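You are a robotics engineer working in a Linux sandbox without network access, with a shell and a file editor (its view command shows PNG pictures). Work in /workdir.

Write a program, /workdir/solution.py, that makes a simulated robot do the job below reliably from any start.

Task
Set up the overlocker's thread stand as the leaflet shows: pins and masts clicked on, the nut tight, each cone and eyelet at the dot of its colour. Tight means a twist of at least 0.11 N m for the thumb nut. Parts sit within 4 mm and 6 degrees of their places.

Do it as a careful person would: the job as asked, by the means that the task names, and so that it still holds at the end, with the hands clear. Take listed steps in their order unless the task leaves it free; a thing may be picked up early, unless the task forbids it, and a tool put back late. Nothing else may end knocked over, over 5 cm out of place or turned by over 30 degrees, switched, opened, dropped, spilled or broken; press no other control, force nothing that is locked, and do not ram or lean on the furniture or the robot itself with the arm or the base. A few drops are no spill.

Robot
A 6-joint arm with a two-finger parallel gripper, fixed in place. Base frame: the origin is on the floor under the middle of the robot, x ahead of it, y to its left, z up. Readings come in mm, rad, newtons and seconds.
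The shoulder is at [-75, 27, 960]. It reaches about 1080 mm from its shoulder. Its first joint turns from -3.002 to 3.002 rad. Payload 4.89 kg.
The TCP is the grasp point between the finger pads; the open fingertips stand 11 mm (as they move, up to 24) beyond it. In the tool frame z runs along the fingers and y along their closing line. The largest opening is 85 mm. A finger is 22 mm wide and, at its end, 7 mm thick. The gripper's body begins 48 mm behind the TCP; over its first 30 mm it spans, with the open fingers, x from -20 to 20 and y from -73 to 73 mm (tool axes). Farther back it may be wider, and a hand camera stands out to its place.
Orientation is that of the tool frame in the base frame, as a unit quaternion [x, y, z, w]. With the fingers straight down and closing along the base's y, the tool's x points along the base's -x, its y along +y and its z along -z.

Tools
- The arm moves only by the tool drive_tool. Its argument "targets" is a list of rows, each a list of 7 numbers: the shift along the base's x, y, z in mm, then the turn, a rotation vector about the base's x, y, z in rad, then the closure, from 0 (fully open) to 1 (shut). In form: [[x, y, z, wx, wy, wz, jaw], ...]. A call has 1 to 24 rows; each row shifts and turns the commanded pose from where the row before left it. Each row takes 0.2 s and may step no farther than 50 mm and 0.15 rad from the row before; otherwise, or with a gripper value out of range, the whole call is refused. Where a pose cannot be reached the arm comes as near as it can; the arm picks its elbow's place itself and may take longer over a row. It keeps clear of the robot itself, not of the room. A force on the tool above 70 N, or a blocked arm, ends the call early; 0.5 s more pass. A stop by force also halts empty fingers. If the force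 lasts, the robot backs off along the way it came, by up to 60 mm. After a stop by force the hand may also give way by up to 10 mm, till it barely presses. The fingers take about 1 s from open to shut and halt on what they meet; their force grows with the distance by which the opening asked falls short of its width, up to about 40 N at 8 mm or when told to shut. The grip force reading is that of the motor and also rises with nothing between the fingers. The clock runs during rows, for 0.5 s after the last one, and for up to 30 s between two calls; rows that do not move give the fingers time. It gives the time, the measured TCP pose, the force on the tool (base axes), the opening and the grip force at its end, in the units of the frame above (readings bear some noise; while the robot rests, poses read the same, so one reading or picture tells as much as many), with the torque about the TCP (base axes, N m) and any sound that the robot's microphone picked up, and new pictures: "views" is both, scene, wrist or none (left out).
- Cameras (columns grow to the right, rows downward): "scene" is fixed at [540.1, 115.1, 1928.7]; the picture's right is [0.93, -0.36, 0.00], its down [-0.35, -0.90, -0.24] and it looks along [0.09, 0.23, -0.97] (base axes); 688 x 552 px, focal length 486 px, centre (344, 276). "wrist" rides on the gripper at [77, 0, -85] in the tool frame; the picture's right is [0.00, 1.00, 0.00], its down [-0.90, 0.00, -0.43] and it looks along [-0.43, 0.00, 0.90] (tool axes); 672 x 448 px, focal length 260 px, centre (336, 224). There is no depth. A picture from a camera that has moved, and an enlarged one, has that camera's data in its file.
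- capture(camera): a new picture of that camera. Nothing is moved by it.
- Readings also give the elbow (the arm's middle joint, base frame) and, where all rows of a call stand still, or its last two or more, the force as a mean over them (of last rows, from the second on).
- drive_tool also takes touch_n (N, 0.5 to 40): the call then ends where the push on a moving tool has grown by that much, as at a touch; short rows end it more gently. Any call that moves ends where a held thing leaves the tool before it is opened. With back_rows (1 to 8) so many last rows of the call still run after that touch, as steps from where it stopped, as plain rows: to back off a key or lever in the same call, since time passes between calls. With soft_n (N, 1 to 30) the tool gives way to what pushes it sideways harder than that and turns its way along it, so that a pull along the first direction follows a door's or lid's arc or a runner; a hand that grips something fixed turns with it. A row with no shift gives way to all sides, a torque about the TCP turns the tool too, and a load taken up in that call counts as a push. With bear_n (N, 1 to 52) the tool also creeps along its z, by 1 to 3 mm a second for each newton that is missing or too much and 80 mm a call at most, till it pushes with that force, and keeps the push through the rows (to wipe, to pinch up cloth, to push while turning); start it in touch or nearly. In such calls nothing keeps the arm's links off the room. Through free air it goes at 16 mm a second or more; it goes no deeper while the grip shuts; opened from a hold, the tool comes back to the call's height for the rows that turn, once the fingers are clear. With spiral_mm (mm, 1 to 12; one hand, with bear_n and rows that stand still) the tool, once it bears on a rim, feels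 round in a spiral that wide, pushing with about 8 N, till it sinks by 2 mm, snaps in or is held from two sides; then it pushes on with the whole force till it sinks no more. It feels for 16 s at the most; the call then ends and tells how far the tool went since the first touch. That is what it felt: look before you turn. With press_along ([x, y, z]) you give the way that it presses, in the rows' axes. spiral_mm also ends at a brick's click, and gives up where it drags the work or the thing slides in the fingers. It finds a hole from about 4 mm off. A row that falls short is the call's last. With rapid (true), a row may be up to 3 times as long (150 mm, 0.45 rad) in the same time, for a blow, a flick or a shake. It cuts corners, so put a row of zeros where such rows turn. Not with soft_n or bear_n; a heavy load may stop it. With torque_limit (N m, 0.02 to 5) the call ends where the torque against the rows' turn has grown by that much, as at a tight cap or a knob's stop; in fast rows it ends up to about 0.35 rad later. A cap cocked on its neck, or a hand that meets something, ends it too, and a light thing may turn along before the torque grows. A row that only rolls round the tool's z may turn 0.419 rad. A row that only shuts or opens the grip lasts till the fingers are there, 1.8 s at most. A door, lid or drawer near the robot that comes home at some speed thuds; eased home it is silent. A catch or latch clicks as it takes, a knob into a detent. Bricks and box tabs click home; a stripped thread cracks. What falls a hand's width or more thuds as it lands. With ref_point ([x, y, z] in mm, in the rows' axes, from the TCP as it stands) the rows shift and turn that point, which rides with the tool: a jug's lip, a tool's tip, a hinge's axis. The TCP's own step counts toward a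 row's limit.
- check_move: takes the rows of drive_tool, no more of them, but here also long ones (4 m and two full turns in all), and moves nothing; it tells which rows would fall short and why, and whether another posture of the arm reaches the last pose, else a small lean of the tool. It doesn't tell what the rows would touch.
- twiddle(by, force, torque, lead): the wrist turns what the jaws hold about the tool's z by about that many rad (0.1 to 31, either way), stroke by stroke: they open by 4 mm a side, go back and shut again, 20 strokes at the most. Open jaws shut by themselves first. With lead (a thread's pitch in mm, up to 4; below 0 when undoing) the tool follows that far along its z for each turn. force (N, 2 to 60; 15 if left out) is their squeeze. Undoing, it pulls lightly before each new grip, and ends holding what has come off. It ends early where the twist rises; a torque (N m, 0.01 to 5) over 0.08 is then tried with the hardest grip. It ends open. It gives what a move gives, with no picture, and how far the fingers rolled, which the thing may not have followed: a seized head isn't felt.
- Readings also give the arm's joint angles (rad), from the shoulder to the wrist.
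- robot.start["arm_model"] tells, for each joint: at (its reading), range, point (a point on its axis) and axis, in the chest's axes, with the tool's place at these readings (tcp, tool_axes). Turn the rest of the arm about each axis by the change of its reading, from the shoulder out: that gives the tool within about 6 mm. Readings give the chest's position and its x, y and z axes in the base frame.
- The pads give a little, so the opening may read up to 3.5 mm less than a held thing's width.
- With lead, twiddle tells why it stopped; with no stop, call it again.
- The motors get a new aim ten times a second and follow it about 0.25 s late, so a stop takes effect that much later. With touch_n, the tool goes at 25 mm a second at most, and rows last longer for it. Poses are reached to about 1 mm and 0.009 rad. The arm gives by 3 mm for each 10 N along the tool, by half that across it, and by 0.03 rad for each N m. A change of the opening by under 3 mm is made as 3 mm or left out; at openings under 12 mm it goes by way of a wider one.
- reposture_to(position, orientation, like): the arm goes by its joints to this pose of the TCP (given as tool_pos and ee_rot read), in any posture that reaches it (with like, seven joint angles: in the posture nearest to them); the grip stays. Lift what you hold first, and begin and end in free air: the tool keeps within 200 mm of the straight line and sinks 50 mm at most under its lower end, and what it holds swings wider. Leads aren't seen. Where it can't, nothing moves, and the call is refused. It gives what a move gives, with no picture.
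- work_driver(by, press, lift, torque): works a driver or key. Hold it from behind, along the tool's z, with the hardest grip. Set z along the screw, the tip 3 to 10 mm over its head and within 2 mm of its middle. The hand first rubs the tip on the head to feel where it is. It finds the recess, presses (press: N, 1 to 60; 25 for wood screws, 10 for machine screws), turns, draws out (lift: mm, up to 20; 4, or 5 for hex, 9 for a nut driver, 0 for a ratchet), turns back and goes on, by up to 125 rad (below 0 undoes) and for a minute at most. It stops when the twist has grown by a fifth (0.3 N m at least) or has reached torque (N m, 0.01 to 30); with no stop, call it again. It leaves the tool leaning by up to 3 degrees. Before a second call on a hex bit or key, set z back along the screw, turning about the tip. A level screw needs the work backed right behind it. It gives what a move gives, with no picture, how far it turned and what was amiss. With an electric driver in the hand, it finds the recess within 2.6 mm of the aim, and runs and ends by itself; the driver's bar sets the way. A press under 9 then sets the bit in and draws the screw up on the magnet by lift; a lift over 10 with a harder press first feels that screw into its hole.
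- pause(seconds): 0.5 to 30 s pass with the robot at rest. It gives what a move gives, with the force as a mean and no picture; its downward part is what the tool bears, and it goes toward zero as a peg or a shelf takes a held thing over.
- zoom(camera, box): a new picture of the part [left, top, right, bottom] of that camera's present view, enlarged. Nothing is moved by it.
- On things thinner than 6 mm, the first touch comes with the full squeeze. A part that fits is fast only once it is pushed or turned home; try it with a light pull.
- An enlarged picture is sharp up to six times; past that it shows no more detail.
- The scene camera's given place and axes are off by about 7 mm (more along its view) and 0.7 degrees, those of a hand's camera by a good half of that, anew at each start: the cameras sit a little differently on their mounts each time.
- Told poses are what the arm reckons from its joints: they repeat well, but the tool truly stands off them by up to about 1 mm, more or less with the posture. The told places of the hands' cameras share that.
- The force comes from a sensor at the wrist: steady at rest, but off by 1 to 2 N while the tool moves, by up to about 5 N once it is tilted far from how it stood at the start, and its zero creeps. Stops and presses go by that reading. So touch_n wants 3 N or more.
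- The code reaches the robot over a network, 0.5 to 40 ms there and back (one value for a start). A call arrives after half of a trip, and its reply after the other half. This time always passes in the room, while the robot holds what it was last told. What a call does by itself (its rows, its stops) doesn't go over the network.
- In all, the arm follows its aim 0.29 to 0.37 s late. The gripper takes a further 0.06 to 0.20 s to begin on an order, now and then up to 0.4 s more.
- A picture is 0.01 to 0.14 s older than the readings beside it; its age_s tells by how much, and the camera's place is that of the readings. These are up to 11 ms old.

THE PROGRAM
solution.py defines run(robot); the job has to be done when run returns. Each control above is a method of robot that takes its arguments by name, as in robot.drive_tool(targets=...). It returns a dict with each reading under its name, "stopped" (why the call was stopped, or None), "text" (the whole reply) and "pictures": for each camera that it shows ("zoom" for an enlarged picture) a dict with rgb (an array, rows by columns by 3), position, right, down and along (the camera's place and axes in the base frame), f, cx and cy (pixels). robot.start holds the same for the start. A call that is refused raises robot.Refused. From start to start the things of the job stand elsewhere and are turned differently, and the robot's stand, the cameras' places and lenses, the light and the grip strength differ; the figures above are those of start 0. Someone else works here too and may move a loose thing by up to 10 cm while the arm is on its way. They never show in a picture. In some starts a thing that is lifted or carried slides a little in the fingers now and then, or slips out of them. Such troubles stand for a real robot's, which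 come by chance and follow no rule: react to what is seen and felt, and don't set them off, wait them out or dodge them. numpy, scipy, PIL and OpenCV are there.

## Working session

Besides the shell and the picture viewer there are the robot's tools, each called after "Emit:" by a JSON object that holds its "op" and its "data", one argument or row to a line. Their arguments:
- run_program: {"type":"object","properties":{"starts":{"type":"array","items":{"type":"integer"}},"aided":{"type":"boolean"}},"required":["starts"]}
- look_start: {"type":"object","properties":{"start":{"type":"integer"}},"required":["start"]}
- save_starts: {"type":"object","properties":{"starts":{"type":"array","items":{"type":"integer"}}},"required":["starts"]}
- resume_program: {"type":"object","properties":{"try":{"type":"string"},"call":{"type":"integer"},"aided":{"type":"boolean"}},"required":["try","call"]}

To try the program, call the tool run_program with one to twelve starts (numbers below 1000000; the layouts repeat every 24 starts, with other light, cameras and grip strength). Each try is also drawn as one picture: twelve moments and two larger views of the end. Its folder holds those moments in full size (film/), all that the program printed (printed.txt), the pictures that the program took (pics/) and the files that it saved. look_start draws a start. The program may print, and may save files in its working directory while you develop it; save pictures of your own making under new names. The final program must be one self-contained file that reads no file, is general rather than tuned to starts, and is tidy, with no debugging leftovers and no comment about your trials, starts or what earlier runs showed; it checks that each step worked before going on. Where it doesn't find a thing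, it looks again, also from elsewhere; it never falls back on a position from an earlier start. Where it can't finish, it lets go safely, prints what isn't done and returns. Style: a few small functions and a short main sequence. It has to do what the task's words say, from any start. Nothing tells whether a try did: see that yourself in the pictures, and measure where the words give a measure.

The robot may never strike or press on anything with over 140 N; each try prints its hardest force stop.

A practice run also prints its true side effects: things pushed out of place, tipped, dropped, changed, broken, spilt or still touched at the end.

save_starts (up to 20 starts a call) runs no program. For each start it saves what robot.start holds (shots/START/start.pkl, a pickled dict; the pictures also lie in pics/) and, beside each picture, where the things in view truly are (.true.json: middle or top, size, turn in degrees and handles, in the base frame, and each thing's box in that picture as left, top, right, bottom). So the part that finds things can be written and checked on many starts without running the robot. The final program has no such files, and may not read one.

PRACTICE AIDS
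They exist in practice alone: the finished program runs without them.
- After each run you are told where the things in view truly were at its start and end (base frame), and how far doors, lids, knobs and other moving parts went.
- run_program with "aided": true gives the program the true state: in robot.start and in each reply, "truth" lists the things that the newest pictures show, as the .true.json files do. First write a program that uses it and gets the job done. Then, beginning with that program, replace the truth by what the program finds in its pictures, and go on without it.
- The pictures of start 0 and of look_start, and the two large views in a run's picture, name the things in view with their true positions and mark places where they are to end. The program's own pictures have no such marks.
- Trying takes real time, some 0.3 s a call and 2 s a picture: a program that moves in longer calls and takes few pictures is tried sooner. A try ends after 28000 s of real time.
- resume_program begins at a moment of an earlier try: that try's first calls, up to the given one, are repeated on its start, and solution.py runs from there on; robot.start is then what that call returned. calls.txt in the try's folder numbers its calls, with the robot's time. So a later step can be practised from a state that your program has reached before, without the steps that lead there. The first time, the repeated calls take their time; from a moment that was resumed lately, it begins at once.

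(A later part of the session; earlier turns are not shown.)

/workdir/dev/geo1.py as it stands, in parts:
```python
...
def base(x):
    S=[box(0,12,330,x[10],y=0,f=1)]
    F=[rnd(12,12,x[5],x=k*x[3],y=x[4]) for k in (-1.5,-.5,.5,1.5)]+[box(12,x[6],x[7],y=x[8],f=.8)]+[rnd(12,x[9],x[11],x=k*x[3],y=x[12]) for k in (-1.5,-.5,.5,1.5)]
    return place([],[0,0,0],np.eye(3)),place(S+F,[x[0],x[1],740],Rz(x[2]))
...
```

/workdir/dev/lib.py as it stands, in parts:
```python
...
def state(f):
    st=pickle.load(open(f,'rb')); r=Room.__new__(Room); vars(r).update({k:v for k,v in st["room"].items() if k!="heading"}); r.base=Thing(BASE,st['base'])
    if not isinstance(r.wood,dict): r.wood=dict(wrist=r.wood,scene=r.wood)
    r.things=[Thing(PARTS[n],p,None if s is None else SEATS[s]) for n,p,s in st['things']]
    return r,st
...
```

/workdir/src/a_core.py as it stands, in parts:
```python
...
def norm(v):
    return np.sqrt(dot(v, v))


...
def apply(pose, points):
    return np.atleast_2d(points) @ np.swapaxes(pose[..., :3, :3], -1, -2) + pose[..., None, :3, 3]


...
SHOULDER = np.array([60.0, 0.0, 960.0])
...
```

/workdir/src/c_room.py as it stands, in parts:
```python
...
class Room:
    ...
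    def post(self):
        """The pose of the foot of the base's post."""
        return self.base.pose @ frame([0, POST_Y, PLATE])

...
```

```bash
cd /workdir; sed -n 1,330p src/f_job.py
```

```text
# ---------------------------------------------------------------- the job

THREAD, PITCH = 6.0, 1.0          # the length and pitch of the thread that the nut runs down
NUT_PRESS, NUT_TWIST = 16.0, 0.19  # N and N m; tight is 0.11 N m and over
OVERRUN = 4.0                      # how far past its seat a part is sent, so as to feel it
MOST_MOVES, MOST_SETBACKS = 16, 6  # for one seat; setbacks in a row
MOST_SEATINGS = 26                 # for the sixteen parts, some of which may have to go on again
STROKE = 2.75                      # the wrist's roll to either side


def dots_in(view, base):
    """The middles of the base's dots that a view shows whole: in the base's frame, and in pixels."""
    pose = locate(view, BASE, base, base, [12, 12, 10, 0, 0, 0.03])[0]
    found = []
    for mark in BASE.marks:
        _, normals, _, weights = matches = edge_matches(view, Part("dot", [], [mark]), pose, 3)
        if len(normals) > 15 and norm(normals.mean(0)) < 0.25:
            shift = np.linalg.lstsq(np.c_[normals * weights[:, None], weights], misfit(view, pose, matches))[0][:2]
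            middle = mark.corners.mean(0)
            found.append(np.r_[middle, view.project(apply(pose, middle))[0] - shift])
    return np.reshape(found, (-1, 5))


def fit_camera(views, base):
    """The hand camera's error on its mount and the base's pose, from views of the base's dots."""
    def unpack(values):
        return twist(values[:6]), frame(values[6:9]) @ base @ turn(UP, values[9])

    def errors(values):
        mount, pose = unpack(values)
        return np.concatenate([replace(view, pose=view.pose @ mount).project(apply(pose, seen[:, :3])) - seen[:, 3:]
                               for view, seen in zip(views, dots)])

    def residuals(values):
        return np.r_[errors(values).ravel(), values[:6] / [30, 30, 30, 0.06, 0.06, 0.06]]

    dots = [dots_in(view, base) for view in views]
    values = least_squares(residuals, np.zeros(10), x_scale="jac").x
    values = least_squares(residuals, values, loss="cauchy", f_scale=0.3, x_scale="jac").x
    print("   camera", values[:3], values[3:6] / DEG, "base", unpack(values)[1][:3, 3], np.sort(norm(errors(values)))[::-3])  #DEV
    if (norm(errors(values)) < 0.6).sum() < 15:
        raise Setback("the views of the base do not agree")
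    return unpack(values)


class Job:
    """The steps of the work, each with the check that it worked."""

    def __init__(self, robot):
        self.arm = Arm(robot)
        self.room = Room(View.of(robot.start, "scene"))
        self.has_bearings = False
        self.held = None        # the thing in the hand
        self.hold = None        # its pose in the tool frame
        self.held_width = 0.0
        self.tries_to_slide = 5

    # ------------------------------------------------------------ getting about

    @property
    def bulk(self):
        """The hand's opening and its load."""
        return (self.arm.width, (self.held.part, self.hold)) if self.held else (self.arm.opening, None)

    def travel_to_joints(self, joints, then=(), margin=0.0):
        """Goes to a posture, and then on along a given path; the less room there is, the slower."""
        arm, obstacles = self.arm, Obstacles(self.room, self.held)
        obstacles.level += margin
        opening, load = self.bulk
        path = np.array([*obstacles.route(arm.joints, joints, opening, load), *then])
        gaps = minimum_filter1d([obstacles.clearance(stop, opening, load=load) for stop in path], 9)
        arm.follow(path, np.clip(2 * gaps, 10, 32 if load else 48))

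    def travel(self, tool):
        joints = joints_for(tool)
        if np.isinf(posture_cost(joints)):
            raise Setback("a place is out of reach")
        self.travel_to_joints(joints)

    def park(self):
        """Folds the arm away, to one side of the table."""
        swivel = min(self.room.heading + 0.9, JOINT_HIGH[0])
        self.travel_to_joints(np.array([swivel, -0.08, 2.03, 1.95, np.pi / 2, 0]))

    def overviews(self):
        """Views from the hand as it swings high over the table, looking first to the left and then to the right."""
        room, views = self.room, []
        for side, swing in product((1, -1), (0.5, 0.05, -0.35)):
            over = frame([580, 0, room.level + 400 - SHOULDER[2]]) @ turn(UP, side * np.pi / 2) @ turn(EY, np.pi)
            joints = joints_for(frame(SHOULDER) @ turn(UP, room.heading + side * swing) @ over)
            self.travel_to_joints(np.clip(joints, JOINT_LOW, JOINT_HIGH))
            views.append(self.arm.hand_view()[0])
        return views

    def look_at(self, target):
        """Takes the hand's camera to a view of a point and returns that view."""
        poses = viewpoints(target, (0, 20, -20, 40, -40), (210, 260, 330))
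        joints, obstacles = joints_for(poses), Obstacles(self.room)
        costs = posture_cost(joints) + abs(joints - self.arm.joints) @ [0, 0, 0, 3, 3, 3]
        costs += norm((poses @ CAMERA)[:, :3, 3] - target) / 6
        _, k = cheapest(costs, lambda k: 0 if obstacles.clearance(joints[k], FULL_OPENING) > ROOMY - 1 else np.inf)
        if k is None:
            raise Setback("a place cannot be looked at")
        self.travel_to_joints(joints[k])
        return self.arm.hand_view()[0]

    def look_round(self, target, count):
        """Views of a point from as many sides as can be, keeping well above things that are not known."""
        poses = viewpoints(target, (0, 22, -22, 40, -40), (280, 330, 400))
        joints, obstacles = joints_for(poses), Obstacles(self.room)
        costs = posture_cost(joints) + 30 * (norm((poses @ CAMERA)[:, :3, 3] - target) > 350)
        fit = [k for k in np.argsort(costs)[:np.isfinite(costs).sum()]
               if poses[k, 2, 3] > self.room.level + 185 and obstacles.clearance(joints[k], FULL_OPENING) > ROOMY - 1]
        if len(fit) < count:
            raise Setback("a place cannot be looked at")
        fit, chosen, views = fit[:max(24, (costs[fit] < 19).sum())], fit[:1], []
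        traits = np.c_[unit((poses @ CAMERA)[:, :3, 3] - target), joints[:, 5] / 8]
        while len(chosen) < count:
            chosen.append(max(fit, key=lambda k: norm(traits[chosen] - traits[k]).min()))
        for k in chosen[:1] + sorted(chosen[1:], key=lambda k: joints[k, 5]):
            self.travel_to_joints(joints[k], margin=120)
            views.append(self.arm.hand_view()[0])
        return views

    # ------------------------------------------------------------ finding things

    def get_bearings(self):
        """Finds the base, sets the cameras right on it and measures the table's height; then finds the parts."""
        room, arm = self.room, self.arm
        arm.mount = np.eye(4)
        self.park()
        overviews = self.overviews()
        room.note_wood(overviews)
        grounds = [room.ground(view) for view in overviews]
        room.base.pose = room.base_in(grounds)
        room.map_table(grounds)
        if room.base.pose is None:
            raise Setback("the base is not in sight")
        grounds.clear()
        views = self.look_round(apply(room.base.pose, np.array([0, DOT_Y / 2, PLATE]))[0], 6)
        room.track_base(room.ground(views[0]))
        arm.mount, room.base.pose = fit_camera(views, room.base.pose)
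        room.level = room.base.pose[2, 3]
        views = self.set_scene_right() + [replace(view, pose=view.pose @ arm.mount) for view in overviews]
        LOOKED(self, views, room.centre, None)  #DEV
        grounds = [room.ground(view) for view in views]
        room.recognise(grounds)
        room.bare[:] = 0
        room.map_table(grounds)
        self.has_bearings = True

    def set_scene_right(self):
        """Sets the fixed camera right on the base, if it looks down steeply enough; returns its view, if so."""
        room = self.room
        room.scene_fix = None
        if View.of(self.arm.robot.start, "scene").pose[2, 2] > -0.8:
            return []
        self.park()
        view = self.arm.scene_view(np.eye(4), sharp=True)
        room.note_wood([view])
        seen = room.base_in([room.ground(view)])
        if seen is None or norm(between(seen, room.base.pose)) > 70:
            return []
        room.scene_fix = room.base.pose @ inv(seen)
        return [replace(view, pose=room.scene_fix @ view.pose)]

    def survey(self, by_hand=False):
        """Looks over the whole table, with the fixed camera or with the hand's."""
        room = self.room
        if by_hand or room.scene_fix is None:
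            views = self.overviews()
        else:
            self.park()
            views = [self.arm.scene_view(room.scene_fix, sharp=True)]
        grounds = [room.ground(view) for view in views]
        room.recognise(grounds)
        room.map_table(grounds)

    def glance(self):
        """Sees, from where the arm is, that nothing has been moved; returns the hand's view."""
        room, lost = self.room, self.room.lost
        if room.scene_fix is not None:
            room.track(room.ground(self.arm.scene_view(room.scene_fix, sharp=False)))
        view = self.arm.hand_view()[0]
        room.track(room.ground(view))
        if room.lost != lost:
            raise Setback("something has been moved")
        return view

    def scrutinise(self, target, doubtful=None):
        """Looks from several sides at a point: for lost things, a doubtful one, and parts that have left their seats."""
        room, views = self.room, self.look_round(target, 5)
        LOOKED(self, views, target, doubtful)  #DEV
        if doubtful:
            doubtful.lose()
        grounds = [room.ground(view) for view in views]
        for ground in grounds:
            room.track(ground)
        room.seek(grounds, target)
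        for thing in reversed(room.things):
            if thing.seat and room.is_topmost(thing):
                scores = [self.measure(view, thing, [5, 5, 0, 0, 0, 0])[1] for view in views
                          if self.unhidden(view, thing).shows(view.project(thing.points)).mean() > 0.7]
                print(f"      on seat {thing.part.name} {np.array(scores)}")  #DEV
                if len(scores) > 1 and np.mean(scores) < 0.35:
                    thing.lose()

    def search(self, part):
        """Looks for the lost things: from high up, where they were last, and then all over the table."""
        room = self.room
        self.survey(by_hand=True)
        places = [thing.trace for thing in room.lost if thing.trace is not None] + [room.base.middle]
        places += sorted(room.spots, key=lambda spot: norm(spot - places[0]))
        while room.lost and places:
            with suppress(Setback):
                self.scrutinise(places[0])
            places = [place for place in places if norm(place - places[0]) > (280 if place[2] == room.level else 100)]
        for thing in room.lost:
            thing.elusive = True
        if not any(thing.part is part for thing in room.loose) and any(thing.part is part for thing in room.lost):
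            raise Setback(f"no {part.name} is to be seen")

    def unhidden(self, view, thing):
        """A view without what stands in front of a thing."""
        depth = view.local(thing.middle)[2] + 10
        others = [other for other in self.room.known if other not in (thing, self.room.base)
                  and (thing.part is BASE or view.local(other.middle)[2] < depth)]
        return view.without([shape for other in others for shape in other.shapes])

    def measure(self, view, thing, spread):
        """Fits a thing's outline to a view; returns pose and score."""
        return locate(self.unhidden(view, thing), thing.part, thing.pose, frame(thing.middle), spread)

    def examine(self, thing):
        """Measures a loose thing from near by, and its neighbours with it; from several sides if one will not do."""
        room, in_doubt = self.room, self.room.is_astray(thing) or thing.setbacks > 2
        for _ in range(3):
            if in_doubt:
                self.scrutinise(thing.middle, thing)
            if thing.pose is None:
                raise Setback(f"the {thing.part.name} is not where it was")
            if thing.seat or room.is_astray(thing):
                return
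            expected, in_doubt = thing.middle, False
            view = self.look_at(expected)
            room.recognise([room.ground(view)])
            if thing.pose is not None and norm(thing.middle - expected) < 40:
                turns = thing.part.sides or not thing.upright
                pose, score = self.measure(view, thing, [4, 4, 0, 0, 0, 0.1 * bool(turns)])
                print(f"   examine {thing.part.name} {score:.2f} {thing.middle} moved {thing.middle - expected} {TRUTH(thing)}")  #DEV
                in_doubt = score < 0.5
                if not in_doubt:
                    thing.pose = pose
                    if thing.part is NUT:
                        thing.pose = right_way_round(view, thing)
                    return
        raise Setback(f"the {thing.part.name} cannot be made out")

    def shows(self, view, thing, least):
        """Tells if a view shows a thing where it is thought to be."""
        pose, score = self.measure(view, thing, [6, 6, 0, 0, 0, 0])
        print(f"   confirm {thing.part.name} {score:.2f} {between(thing.pose, pose)[:2]} {TRUTH(thing)}")  #DEV
        return score > least and norm(between(thing.pose, pose)) < 4

    def measure_base(self, view):
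        pose, score = self.measure(view, self.room.base, [5, 5, 0, 0, 0, 0.03])
        print(f"   base {score:.2f} {between(self.room.base.pose, pose)[[0, 1, 5]] * [1, 1, 1 / DEG]}")  #DEV
        if score < 0.55:
            raise Setback("the base is not where it was")
        self.room.move_base(pose)

    def measure_hold(self, view, tool):
        """Sees how far the upright thing in the hand has slid down between the fingers, unless they hide it."""
        part, expected = self.held.part, tool @ self.hold
        pose, score = locate(view, part, expected, np.eye(4), [0, 0, 14, 0, 0, 0])
        print(f"   hold {score:.2f} slide {pose[2, 3] - expected[2, 3]:.1f} {len(outline(view, part, expected)[0])}")  #DEV
        if score > 0.4:
            self.hold = inv(tool) @ pose
        elif len(outline(view, part, expected)[0]) > LEAST_OUTLINE + 3:
            raise Setback(f"the {part.name} does not sit in the hand as it should")
        self.held.pose = tool @ self.hold

    # ------------------------------------------------------------ handling things

    def take(self, thing, move):
        """Grips a thing and lifts it off the table."""
        arm = self.arm
        arm.grip(move.width + move.askew + STRADDLE)
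        self.travel(raised(move.pick, rise_over(move.pick, arm.opening, thing.points)))
        expected = thing.pose
        view, thing.pose = self.glance(), expected
        if not self.shows(view, thing, 0.3):
            raise Setback(f"the {thing.part.name} is not where it should be")
        self.close_on(move.pick, move.width, thing.part.name, move.askew)
        slip = between(move.pick, arm.pose)
        print(f"   grip {arm.width} slip {slip[:3]} {slip[3:] / DEG} force {arm.reading['ft_force']}")  #DEV
        slip = np.r_[slip[:3] @ move.pick[:3, :3], slip[3:] @ move.pick[:3, :3]] * [1, 0, 1, 0, 1, 0]
        self.held, self.hold, self.held_width = thing, inv(move.grasp @ twist(slip)), arm.width
        if self.lift():
            raise Setback(f"the {thing.part.name} did not come up")
        self.check_hold()

    def close_on(self, tool, width, name, askew=0.0):
        """Comes down to a tool pose and shuts the fingers on what should be between them there."""
        arm = self.arm
        if arm.move(tool, touch_n=6) and arm.pose[2, 3] > tool[2, 3] + 2.5:
            raise Setback(f"the fingers met something on the way to the {name}")
        arm.grip(0)
        if not -4.5 < arm.width - width < 4.5 + askew:
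            raise Setback(f"the fingers did not get the {name}")

    def lift(self, height=30):
        """Raises the hand by a height and on until it has room, but not into anything; returns why it was stopped."""
        leg, gaps = Obstacles(self.room, self.held).ray(self.arm.joints, UP, *self.bulk)
        tools = skeleton(leg)[-1]
        merit = np.minimum(gaps, 8) + np.minimum(tools[:, 2, 3] - tools[0, 2, 3] - height, 0)
        return self.arm.move(tools[merit.argmax()], touch_n=6)

    def still_holds(self):
        return self.held is not None and self.arm.width > self.held_width - 4

    def check_hold(self):
        if not self.still_holds():
            raise Setback(f"the {self.held.part.name} slipped out of the fingers")

    def let_go(self, way_out=None):
        """Opens the fingers and takes them up and away from the thing."""
        arm, thing = self.arm, self.held
        thing.pose, self.held = arm.pose @ self.hold, None
        arm.grip(arm.width + RELEASE)
```

```bash
cd /workdir; sed -n 330,660p src/f_job.py
```

```text
        arm.grip(arm.width + RELEASE)
        arm.move(raised(arm.pose, rise_over(arm.pose, arm.opening, thing.points)), touch_n=8)
        self.back_out(way_out)
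        if Obstacles(self.room).clearance(arm.joints, FULL_OPENING) > 8:
            arm.grip(FULL_OPENING)

    def set_down(self, goal):
        """Puts the thing in the hand on the table."""
        arm, thing = self.arm, self.held
        tool = goal @ inv(self.hold)
        self.travel(raised(tool, 25))
        if not arm.move(raised(tool, -15), touch_n=3):
            raise Setback(f"the {thing.part.name} did not come down on the table")
        print(f"   down {between(tool, arm.pose)[:3]}")  #DEV
        self.check_hold()
        self.let_go()
        error = (thing.pose - goal)[:3, 3]
        thing.pose = frame(error * [1, 1, 0]) @ goal
        if error[2] > 8:
            thing.lose()

    def approach(self, seat, hover):
        """Carries the part to a tool pose over its seat; returns the path that leads back out from there, if any."""
        if not seat.covered:
            return self.travel(hover)
        passages = list(Obstacles(self.room, self.held).passages(hover, entries_to(self.room, seat), *self.bulk))
        if not passages:
            raise Setback("the arm finds no clear way in")
        _, leg = max(passages, key=lambda passage: min(passage[0], 12))
        self.travel_to_joints(leg[0], then=leg)
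        return leg[::-1]

    def back_out(self, path):
        if path is not None:
            self.arm.move(skeleton(path[0])[-1])
            self.arm.follow(path, np.full(len(path), 30))

    def put_on(self, seat, goal):
        """Brings the part in the hand home on its seat and lets go of it."""
        arm, room, thing, part = self.arm, self.room, self.held, seat.part
        offset = inv(room.seat_pose(seat)) @ goal
        drop = part.depth - offset[2, 3]
        way_out = self.approach(seat, raised(goal, drop + HOVER) @ inv(self.hold))
        for attempt in range(3):
            self.check_hold()
            view, tool = arm.hand_view()
            self.measure_hold(view, tool)
            self.measure_base(view)
            home = room.seat_pose(seat) @ offset @ inv(self.hold)
            arm.settle(raised(home, drop + 6))
            short = THREAD if part is NUT else OVERRUN if offset[2, 3] > 1 else 0
            if self.push_home(part, raised(home, short), rim=home[2, 3] + drop - 4 if attempt else np.inf):
                thing.fast = part is not NUT or self.tighten(home)
                self.let_go(way_out)
                thing.seat, thing.pose = seat, room.seat_pose(seat)
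                return self.check_seated(thing)
            self.check_hold()
            arm.move(raised(home, drop + HOVER))
        self.back_out(way_out)
        raise Setback(f"the {part.name} did not go home")

    def push_home(self, part, home, rim):
        """Lowers the part and pushes it, feeling round for the hole if it stops above rim; tells if it is home."""
        def is_home():
            return "snap" in arm.sounds if part.clicks else arm.pose[2, 3] < home[2, 3] + 2.5

        arm = self.arm
        arm.sounds = ""
        for _ in range(3):
            arm.move(raised(home, -OVERRUN), touch_n=4)
            touch = arm.pose[2, 3]
            print(f"   touch {between(home, arm.pose)[:3]} {arm.reading['ft_force']} {arm.reading['ft_torque']}")  #DEV
            if self.still_holds() and (part.clicks or not is_home()):
                arm.press(part.push, **{"spiral_mm": 3} if touch > rim else {})
                print(f"   pressed {between(home, arm.pose)[:3]} {arm.reading['ft_force']} {arm.sounds}")  #DEV
            if is_home() or arm.pose[2, 3] > touch - 3 or not self.still_holds():
                break
        return self.still_holds() and is_home()

    def tighten(self, home):
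        """Screws the nut down, stroke by stroke, until it is tight."""
        arm = self.arm
        left = 2 * np.pi * THREAD / PITCH
        for _ in range(14):
            start = arm.joints[5]
            if self.stroke(left - 2 * np.pi * 2 / PITCH):
                return left < np.pi * THREAD / PITCH
            left -= arm.joints[5] - start
            arm.grip(self.held_width + RELEASE)
            height = home[2, 3] + 4 + max(left, 0) * PITCH / (2 * np.pi)
            arm.move(frame([*home[:2, 3], height], arm.pose[:3, :3]))
            arm.drive(rolls(-STROKE - arm.joints[5], 0.4) + STILL)
            arm.settle(frame([*home[:2, 3], height], arm.pose[:3, :3]))
            arm.grip(0)
            if not self.still_holds():
                break
        return False

    def stroke(self, free):
        """Turns the nut, fast for the first free rad, pressing so that the masts stay clicked; tells if it is tight."""
        arm = self.arm
        slack, start, twist_felt = arm.reading, arm.joints[5], 0.0
        arm.drive(STILL * 3, bear_n=NUT_PRESS)
        for _ in range(30):
            arm.drive(rolls(0.06, 0.03), bear_n=NUT_PRESS)
            twist_felt = arm.reading["ft_torque"][2] - slack["ft_torque"][2]
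            ahead = STROKE - arm.joints[5]
            print(f"      roll {arm.joints[5]:.2f} z {arm.pose[2, 3]} twist {twist_felt:.2f} {arm.reading['ft_force']} {arm.width} {arm.sounds}")  #DEV
            if twist_felt > NUT_TWIST or ahead < 0.15:
                break
            if twist_felt < 0.06:
                rate = 0.35 if start + free > STROKE else 0.12
                arm.drive(rolls(ahead - 0.1, rate), bear_n=NUT_PRESS, torque_limit=0.07)
        arm.ease(slack)
        return twist_felt > NUT_TWIST

    def check_seated(self, thing):
        """Sees that a part has stayed on its seat; if not, it counts as lost."""
        view = self.look_at(thing.middle)
        self.measure_base(view)
        if not self.shows(view, thing, 0.5):
            self.scrutinise(thing.middle)
        if not thing.seat:
            raise Setback(f"the {thing.part.name} did not stay on its seat")
        self.room.recognise([self.room.ground(view)])

    # ------------------------------------------------------------ the leaflet's steps

    def advance(self, seat):
        """Makes one move toward filling a seat: puts its part on or in a better place, or clears the way."""
        def effort(thing):
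            if room.is_astray(thing):
                return 400 * thing.setbacks - 1000
            move = plan(room, thing, seat)
            return 300 * thing.setbacks + (move.cost if move else 1000)

        room = self.room
        if self.arm.unclicked:
            return self.press_stacks()
        if any(not thing.elusive for thing in room.lost) or all(thing.part is not seat.part for thing in room.loose):
            return self.search(seat.part)
        if self.tries_to_slide and seat.part is PIN and norm((room.post[:3, 3] - SHOULDER)[:2]) > NUT_REACH:
            return self.draw_near()
        things = [thing for thing in room.loose if thing.part is seat.part or room.is_astray(thing)]
        thing = min(things, key=effort) if len(things) > 1 else things[0]
        thing.setbacks += 1
        self.examine(thing)
        if thing.seat or not (thing.part is seat.part or room.is_astray(thing)):
            return
        move = plan(room, thing, seat)
        if not move:
            return self.make_room(thing)
        print(f"   plan {thing.part.name} cost {move.cost:.0f} w {move.width} askew {move.askew} up {move.goal[2, 2]:.0f} seat {bool(move.seat)} lean {np.degrees(np.arccos(-move.pick[2, 2] * .99999)):.0f}->{np.degrees(np.arccos(-(move.goal @ move.grasp)[2, 2] * .99999)):.0f} q {joints_for(move.pick)} -> {joints_for(move.goal @ move.grasp)}")  #DEV
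        self.take(thing, move)
        if move.seat:
            self.put_on(move.seat, move.goal)
        else:
            self.set_down(move.goal)
        thing.setbacks, thing.elusive = 0, False

    def draw_near(self):
        """Slides the base a little toward the robot, so that an upright hand will reach the top of the mast."""
        arm, room = self.arm, self.room
        self.tries_to_slide -= 1
        view = self.look_at(room.post[:3, 3])
        room.recognise([room.ground(view)])
        self.measure_base(view)
        tool, shift = plan_slide(room)
        gaps = {thing: room.off_plate(thing.points - shift).min() for thing in room.loose}
        if tool is None or min(gaps.values()) < TIGHT:
            return self.clear_away(sorted(gaps, key=gaps.get)[:3])
        arm.grip(POST_WIDTH + STRADDLE)
        self.travel(raised(tool, 35))
        self.measure_base(self.glance())
        self.close_on(tool, POST_WIDTH, "post of the base")
        hold = inv(arm.pose) @ room.base.pose
        stopped = arm.move(frame(shift) @ arm.pose, touch_n=28)
        print(f"   slide {shift} {stopped} {arm.reading['ft_force']} {arm.reading['ft_torque']}")  #DEV
        room.move_base(frame(((arm.pose @ hold - room.base.pose)[:3, 3]) * [1, 1, 0]) @ room.base.pose)
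        arm.grip(POST_WIDTH + RELEASE)
        self.lift(40)
        arm.grip(FULL_OPENING)
        self.tries_to_slide *= bool(stopped)
        self.measure_base(self.look_at(room.base.middle))

    def clear_away(self, things):
        """Moves the first of some things that can be taken to a free spot; tells if one was."""
        for thing in things:
            self.examine(thing)
            move = plan_move(self.room, thing, free_spots(self.room, thing, thing.tilt))
            if move:
                self.take(thing, move)
                self.set_down(move.goal)
                return True
        return False

    def make_room(self, thing):
        """Moves the nearest neighbour away from a thing that cannot be taken, or else drags the thing itself."""
        room, near = self.room, cKDTree(thing.points)
        gaps = {other: near.query(other.points)[0].min() for other in room.loose if other is not thing}
        reach = 15 if room.is_astray(thing) else 90
        if self.clear_away(sorted((other for other in gaps if gaps[other] < reach), key=gaps.get)):
            return
        tool, shift = plan_drag(room, thing)
        print(f"   drag {thing.part.name} at {tool[:3, 3]} along {tool[:3, 2]} by {shift}")  #DEV
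        self.touch(tool)
        self.arm.drive([np.r_[shift / 10, 0, 0, 0]] * 10, bear_n=4, press_along=[0, 0, -1])
        print(f"   dragged {self.arm.pose[:3, 3]} {self.arm.reading['ft_force']} {self.arm.stopped}")  #DEV
        thing.pose = frame(shift) @ thing.pose
        self.lift(50)
        self.arm.grip(FULL_OPENING)
        self.scrutinise(thing.middle, thing)

    def touch(self, tool):
        """Brings the shut fingertips down on something that they should meet at a tool pose."""
        self.arm.grip(0)
        self.travel(raised(tool, 25))
        if not self.arm.move(raised(tool, -10), touch_n=3):
            raise Setback("the fingertips met nothing")

    def press_stacks(self):
        """Presses on the top of each pin and of the mast, so that what has popped off clicks on again."""
        room, arm = self.room, self.arm
        tops = {thing.seat.place[:2]: thing for thing in room.things if thing.seat and thing.part is not HOLDER}
        for thing in sorted(tops.values(), key=lambda thing: -thing.middle[2]):
            with suppress(Setback):
                if not thing.seat.covered:
                    self.touch(plan_touch(room, thing, apply(thing.pose, 2 * thing.part.middle), [(0 * UP, 0)])[0])
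                    arm.press(MAST.push)
                    self.lift()
        arm.unclicked = False
        arm.grip(FULL_OPENING)
        self.scrutinise(room.base.middle)

    def put_aside(self):
        """Sets the thing in the hand down on a free spot, in any way that it will rest."""
        arm, room, thing = self.arm, self.room, self.held
        self.lift()
        thing.pose = arm.pose @ self.hold
        for tilt in thing.part.rests:
            goal = best_goal(Obstacles(room, thing), thing.part, inv(self.hold), arm.width, free_spots(room, thing, tilt))[1]
            if goal is not None:
                return self.set_down(goal)
        raise Setback(f"there is no place for the {thing.part.name}")

    def free_hand(self):
        """Gets the hand empty and up from the table."""
        arm = self.arm
        if self.still_holds():
            with suppress(Setback):
                return self.put_aside()
        if self.still_holds():
            arm.move(raised(arm.pose, self.room.level + 15 - arm.pose[2, 3]), touch_n=3)
            self.let_go()
        elif self.held:
            self.held.pose = arm.pose @ self.hold
            self.held.lose()
            self.held = None
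        arm.grip(max(arm.width + RELEASE, arm.opening))
        self.lift(60)

    def recover(self, setbacks):
        """Frees the hand and takes stock, with a close look at the stand if the trouble was there or has come back."""
        place = self.arm.pose[:3, 3]
        self.free_hand()
        if self.has_bearings:
            if setbacks > 1 or self.room.off_plate(place) < 80:
                with suppress(Setback):
                    self.scrutinise(self.room.base.middle)
            self.survey()

    def persist(self, action, is_done):
        """Repeats an action until its aim is reached, starting afresh after each setback; tells if it was."""
        setbacks = 0
        for _ in range(MOST_MOVES):
            if is_done() or setbacks == MOST_SETBACKS:
                break
            try:
                if setbacks:
                    self.recover(setbacks)
                    if is_done():
                        break
                CHECKPOINT(self)  #DEV
                action()
                setbacks = 0
            except (Setback, self.arm.robot.Refused) as setback:
                print(f"Setback: {setback}.")
                SETBACK(self)  #DEV
                setbacks += 1
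        return is_done()

    def fill(self, seat):
        """Works on a seat for as long as it is the next one; tells if the work may go on."""
        return self.persist(partial(self.advance, seat),
                            lambda: self.room.open_seats[:1] != [seat] and not self.arm.unclicked)

    def withdraw(self):
        """Takes the arm, with its hand empty, away from the stand."""
        for _ in range(3):
            with suppress(Setback, self.arm.robot.Refused):
                if self.held:
                    self.free_hand()
                return self.park()
            self.lift(60)

    def report(self):
        undone = [f"{thing.part.name} not on" for thing in self.room.things if not thing.seat]
        undone += [f"{thing.part.name} not tight" for thing in self.room.things if thing.seat and not thing.fast]
        print(f"Not done: {', '.join(undone)}." if undone else "The thread stand is set up.")


def run(robot):
    job = Job(robot)
    if RESTORE(job) or job.persist(job.get_bearings, lambda: job.has_bearings):
        for _ in range(MOST_SEATINGS):
            if not job.room.open_seats or not job.fill(job.room.open_seats[0]):
                break
    job.withdraw()
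    job.report()
```

```bash
cd /workdir; cat dev/lib.py | head -60; cat dev/reach2.py; cat dev/far.py; cat dev/sub.py; cat build.py
```

```text
import pickle,time,sys,glob,os,json
exec(''.join(open(f).read() for f in sorted(glob.glob('/workdir/src/*.py'))))
np.set_printoptions(precision=2, suppress=True, linewidth=220)
TRUTH=lambda t:''
CHECKPOINT=SETBACK=LOOKED=lambda *j:0
PARTS={p.name:p for p in [BASE,PIN,HOLDER,MAST,EXTENSION,BAR,NUT,*CONES.values()]}
SEATS=[s for st in LEAFLET for s in st]
def pic(f):
    j=json.load(open(f[:-4]+'.json')); j['rgb']=cv2.imread(f)[...,::-1].copy(); return j
def viewof(f): c='wrist' if 'wrist' in f else 'scene'; return View.of(dict(pictures={c:pic(f)}),c)
def hand(f,mount=np.eye(4),width=85):
    v=viewof(f); tool=v.pose@inv(CAMERA); v.pose=v.pose@mount
    return v.without(apply(tool,box_corners(hand_boxes(width)))),tool
def state(f):
    st=pickle.load(open(f,'rb')); r=Room.__new__(Room); vars(r).update({k:v for k,v in st["room"].items() if k!="heading"}); r.base=Thing(BASE,st['base'])
    if not isinstance(r.wood,dict): r.wood=dict(wrist=r.wood,scene=r.wood)
    r.things=[Thing(PARTS[n],p,None if s is None else SEATS[s]) for n,p,s in st['things']]
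    return r,st
def draw(v,items,out,k=3,box=None):
    im=cv2.resize(np.uint8(np.clip(v.rgb,0,255))[...,::-1],None,fx=k,fy=k,interpolation=cv2.INTER_CUBIC)
    allp=[]
    for n,(part,pose) in enumerate(items):
        p=outline(v,part,pose)[0]
        px=(v.project(apply(pose,p))+.5)*k-.5; allp.append(px)
        for x,y in px: cv2.circle(im,(int(x*16),int(y*16)),12,[(255,0,255),(0,255,0),(0,0,255)][n%3],-1,cv2.LINE_AA,4)
    if box is True:
        p=np.concatenate(allp); lo=np.maximum(p.min(0)-20*k,0).astype(int); hi=(p.max(0)+20*k).astype(int); im=im[lo[1]:hi[1],lo[0]:hi[0]]
    elif box: im=im[box[1]*k:box[3]*k,box[0]*k:box[2]*k]
    cv2.imwrite(out,im)
import zlib
def fits(run):
    out=[]
    ps=[(f,json.load(open(f[:-4]+'.json'))) for f in sorted(glob.glob(f"runs/{run}/pics/*wrist.png"),key=lambda f:int(os.path.basename(f).split("_")[0]))]
    with open(f'runs/{run}/fits.pkl','rb') as f:
        while True:
            try: d=pickle.load(f)
            except EOFError: break
            out.append(d)
    calls=sorted({d['call'] for d in out})
    res=[]; k=0; last=None
    for d in out:
        if d['call']!=last:
            k0=k
            while k<len(ps) and (norm(np.array(ps[k][1]['position'])-d['cam'][:3,3])>8 or norm(np.array(ps[k][1]['along'])-d['cam'][:3,2])>.02): k+=1
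            if k==len(ps): k=k0; continue
            cur=k; k+=1; last=d['call']
        v=viewof(ps[cur][0]); d['tool']=v.pose@inv(CAMERA); v.pose=d['cam']; v.hidden=np.frombuffer(zlib.decompress(d['hidden']),np.uint8).reshape(448,672).copy()
        d['view']=v; d['file']=ps[cur][0]; d['part']=PARTS[d['part']]; res.append(d)
    return res
def look(f):
    r,st=state(f); vs=[View(*v) for v in st['views']]
    return r,vs,st
__name__='x'
exec(open('/workdir/dev/reach.py').read())
def cones(r):
    out=[]
    for t,s in zip(r.things,SEATS): t.pose,t.seat=(None,None) if s.covered else (r.seat_pose(s),s)
    for _ in range(3):
        seat=r.open_seats[0]; t=next(t for t in r.lost if t.part is seat.part)
        sp=r.spots[r.off_plate(r.spots)>190]; sp=sp[np.argmin(abs(norm((sp-SHOULDER)[:,:2])-620)+r.peril(sp+50*UP)*5)]
        t.pose=frame(sp*[1,1,0]+r.level*UP); m=plan_move(r,t,seat_goals(r,seat)); out.append(round(m.cost) if m else 999)
        t.seat,t.pose=seat,r.seat_pose(seat)
    return out
for k in range(int(sys.argv[1]),int(sys.argv[2])):
    r,d=make(np.random.default_rng(k))
    R=lambda y:round(norm((apply(r.base.pose,np.array([[-117,y,0],[117,y,0.]]))-SHOULDER)[:,:2]).max())
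    if R(-130)<930 or d['yaw']>240: continue
    print(R(-130),'far',R(-13),'post',round(norm((r.post[:3,3]-SHOULDER)[:2])),'yaw',d['yaw'],'b',d['b'],'clut',round(r.off_plate(r.clutter).min()),k,cones(r),flush=True)
NUT_REACH, MOST_SLIDE = 795.0, 100.0
def sub(f, a, b):
    f = '/workdir/src/' + [x for x in __import__('os').listdir('/workdir/src') if x[0] == f][0]
    s = open(f).read(); assert s.count(a) == 1, (f, a, s.count(a)); open(f, 'w').write(s.replace(a, b))
def cut(f, a, b, new):
    f = '/workdir/src/' + [x for x in __import__('os').listdir('/workdir/src') if x[0] == f][0]
    s = open(f).read(); assert s.count(a) == 1, (a, s.count(a)); i = s.index(a); j = s.index(b, i + 1) if b else len(s); open(f, 'w').write(s[:i] + new + s[j:])
"""build.py final | dev [stop N] [resume TRY CALL] [extra FILE]"""
import sys, glob, base64, zlib, re
a = sys.argv[1:]
s = ''.join(open(f).read() for f in sorted(glob.glob('/workdir/src/*.py')))
if a[0] == 'final':
    s = ''.join(l for l in s.splitlines(True) if '#DEV' not in l).replace('RESTORE(job) or ', '')
else:
    stop = a[a.index('stop') + 1] if 'stop' in a else None
    state, c0 = '', 0
    if 'resume' in a:
        t, c0 = a[a.index('resume') + 1:][:2]
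        state = base64.b64encode(zlib.compress(open(f'/workdir/runs/{t}/state{c0}.pkl', 'rb').read())).decode()
    s += f"\nMAX_SETBACKS = {a[a.index(chr(115)+chr(98)) + 1] if chr(115)+chr(98) in a else 3}"
    s += f'\nSTOP_AFTER = {stop}\nCALL0 = {c0}\nSTATE = "{state}"\n' + open('/workdir/dev/hooks.py').read()
    if 'extra' in a: s += open(a[a.index('extra') + 1]).read()
open('/workdir/solution.py', 'w').write(s)
compile(s, 'solution.py', 'exec'); print(len(s.splitlines()), 'lines')
```

```bash
cd /workdir; cat > dev/laystat.py <<'E'
exec(open('/workdir/dev/lib.py').read())
seen={}
for d in sorted(glob.glob('runs/03[345]_start*')):
    n=int(d.split('start')[1]); fs=sorted(glob.glob(d+'/state*.pkl'),key=lambda f:int(f.split('state')[1][:-4]))
    if not fs: continue
    for f in fs[:3]:
        try: r,st=state(f)
        except Exception as e: continue
        if r.base.pose is None: continue
        R=lambda y:round(norm((apply(r.base.pose,np.array([[-117,y,0],[117,y,0.]]))-SHOULDER)[:,:2]).max())
        print(n%24,n,'cone',R(-130),'post',round(norm((r.post[:3,3]-SHOULDER)[:2])),'farthest thing',round(max(norm((t.middle-SHOULDER)[:2]) for t in r.known)))
        break
E
python3 dev/laystat.py | sort -n; grep -c slide runs/03[345]*/printed.txt | head -0; grep -h "   slide" runs/03[345]*/printed.txt
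```

```text
11 83 cone 619 post 731 farthest thing 1032
12 36 cone 572 post 722 farthest thing 885
12 60 cone 571 post 722 farthest thing 885
13 13 cone 876 post 770 farthest thing 1011
13 37 cone 877 post 769 farthest thing 1015
14 14 cone 730 post 821 farthest thing 970
14 38 cone 733 post 822 farthest thing 975
15 15 cone 1029 post 877 farthest thing 951
15 39 cone 1030 post 879 farthest thing 950
15 63 cone 1029 post 877 farthest thing 953
16 16 cone 686 post 832 farthest thing 993
16 40 cone 684 post 831 farthest thing 988
17 17 cone 729 post 878 farthest thing 1025
17 41 cone 729 post 877 farthest thing 1021
17 65 cone 729 post 877 farthest thing 1021
18 18 cone 951 post 761 farthest thing 982
18 42 cone 949 post 759 farthest thing 980
19 19 cone 716 post 504 farthest thing 973
19 43 cone 716 post 504 farthest thing 971
20 20 cone 902 post 762 farthest thing 947
21 21 cone 859 post 756 farthest thing 993
22 22 cone 563 post 726 farthest thing 976
23 23 cone 930 post 728 farthest thing 967
   slide [-21.21 -21.93   0.  ] None [5.8, 6.5, 0.4] [0.13, -0.11, 0.4]
   slide [-21.63 -17.55   0.  ] None [6.9, 5.1, -0.4] [0.13, -0.09, 0.23]
   slide [-20.57 -21.29   0.  ] None [6.7, 7.0, 0.4] [0.16, -0.14, 0.41]
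```

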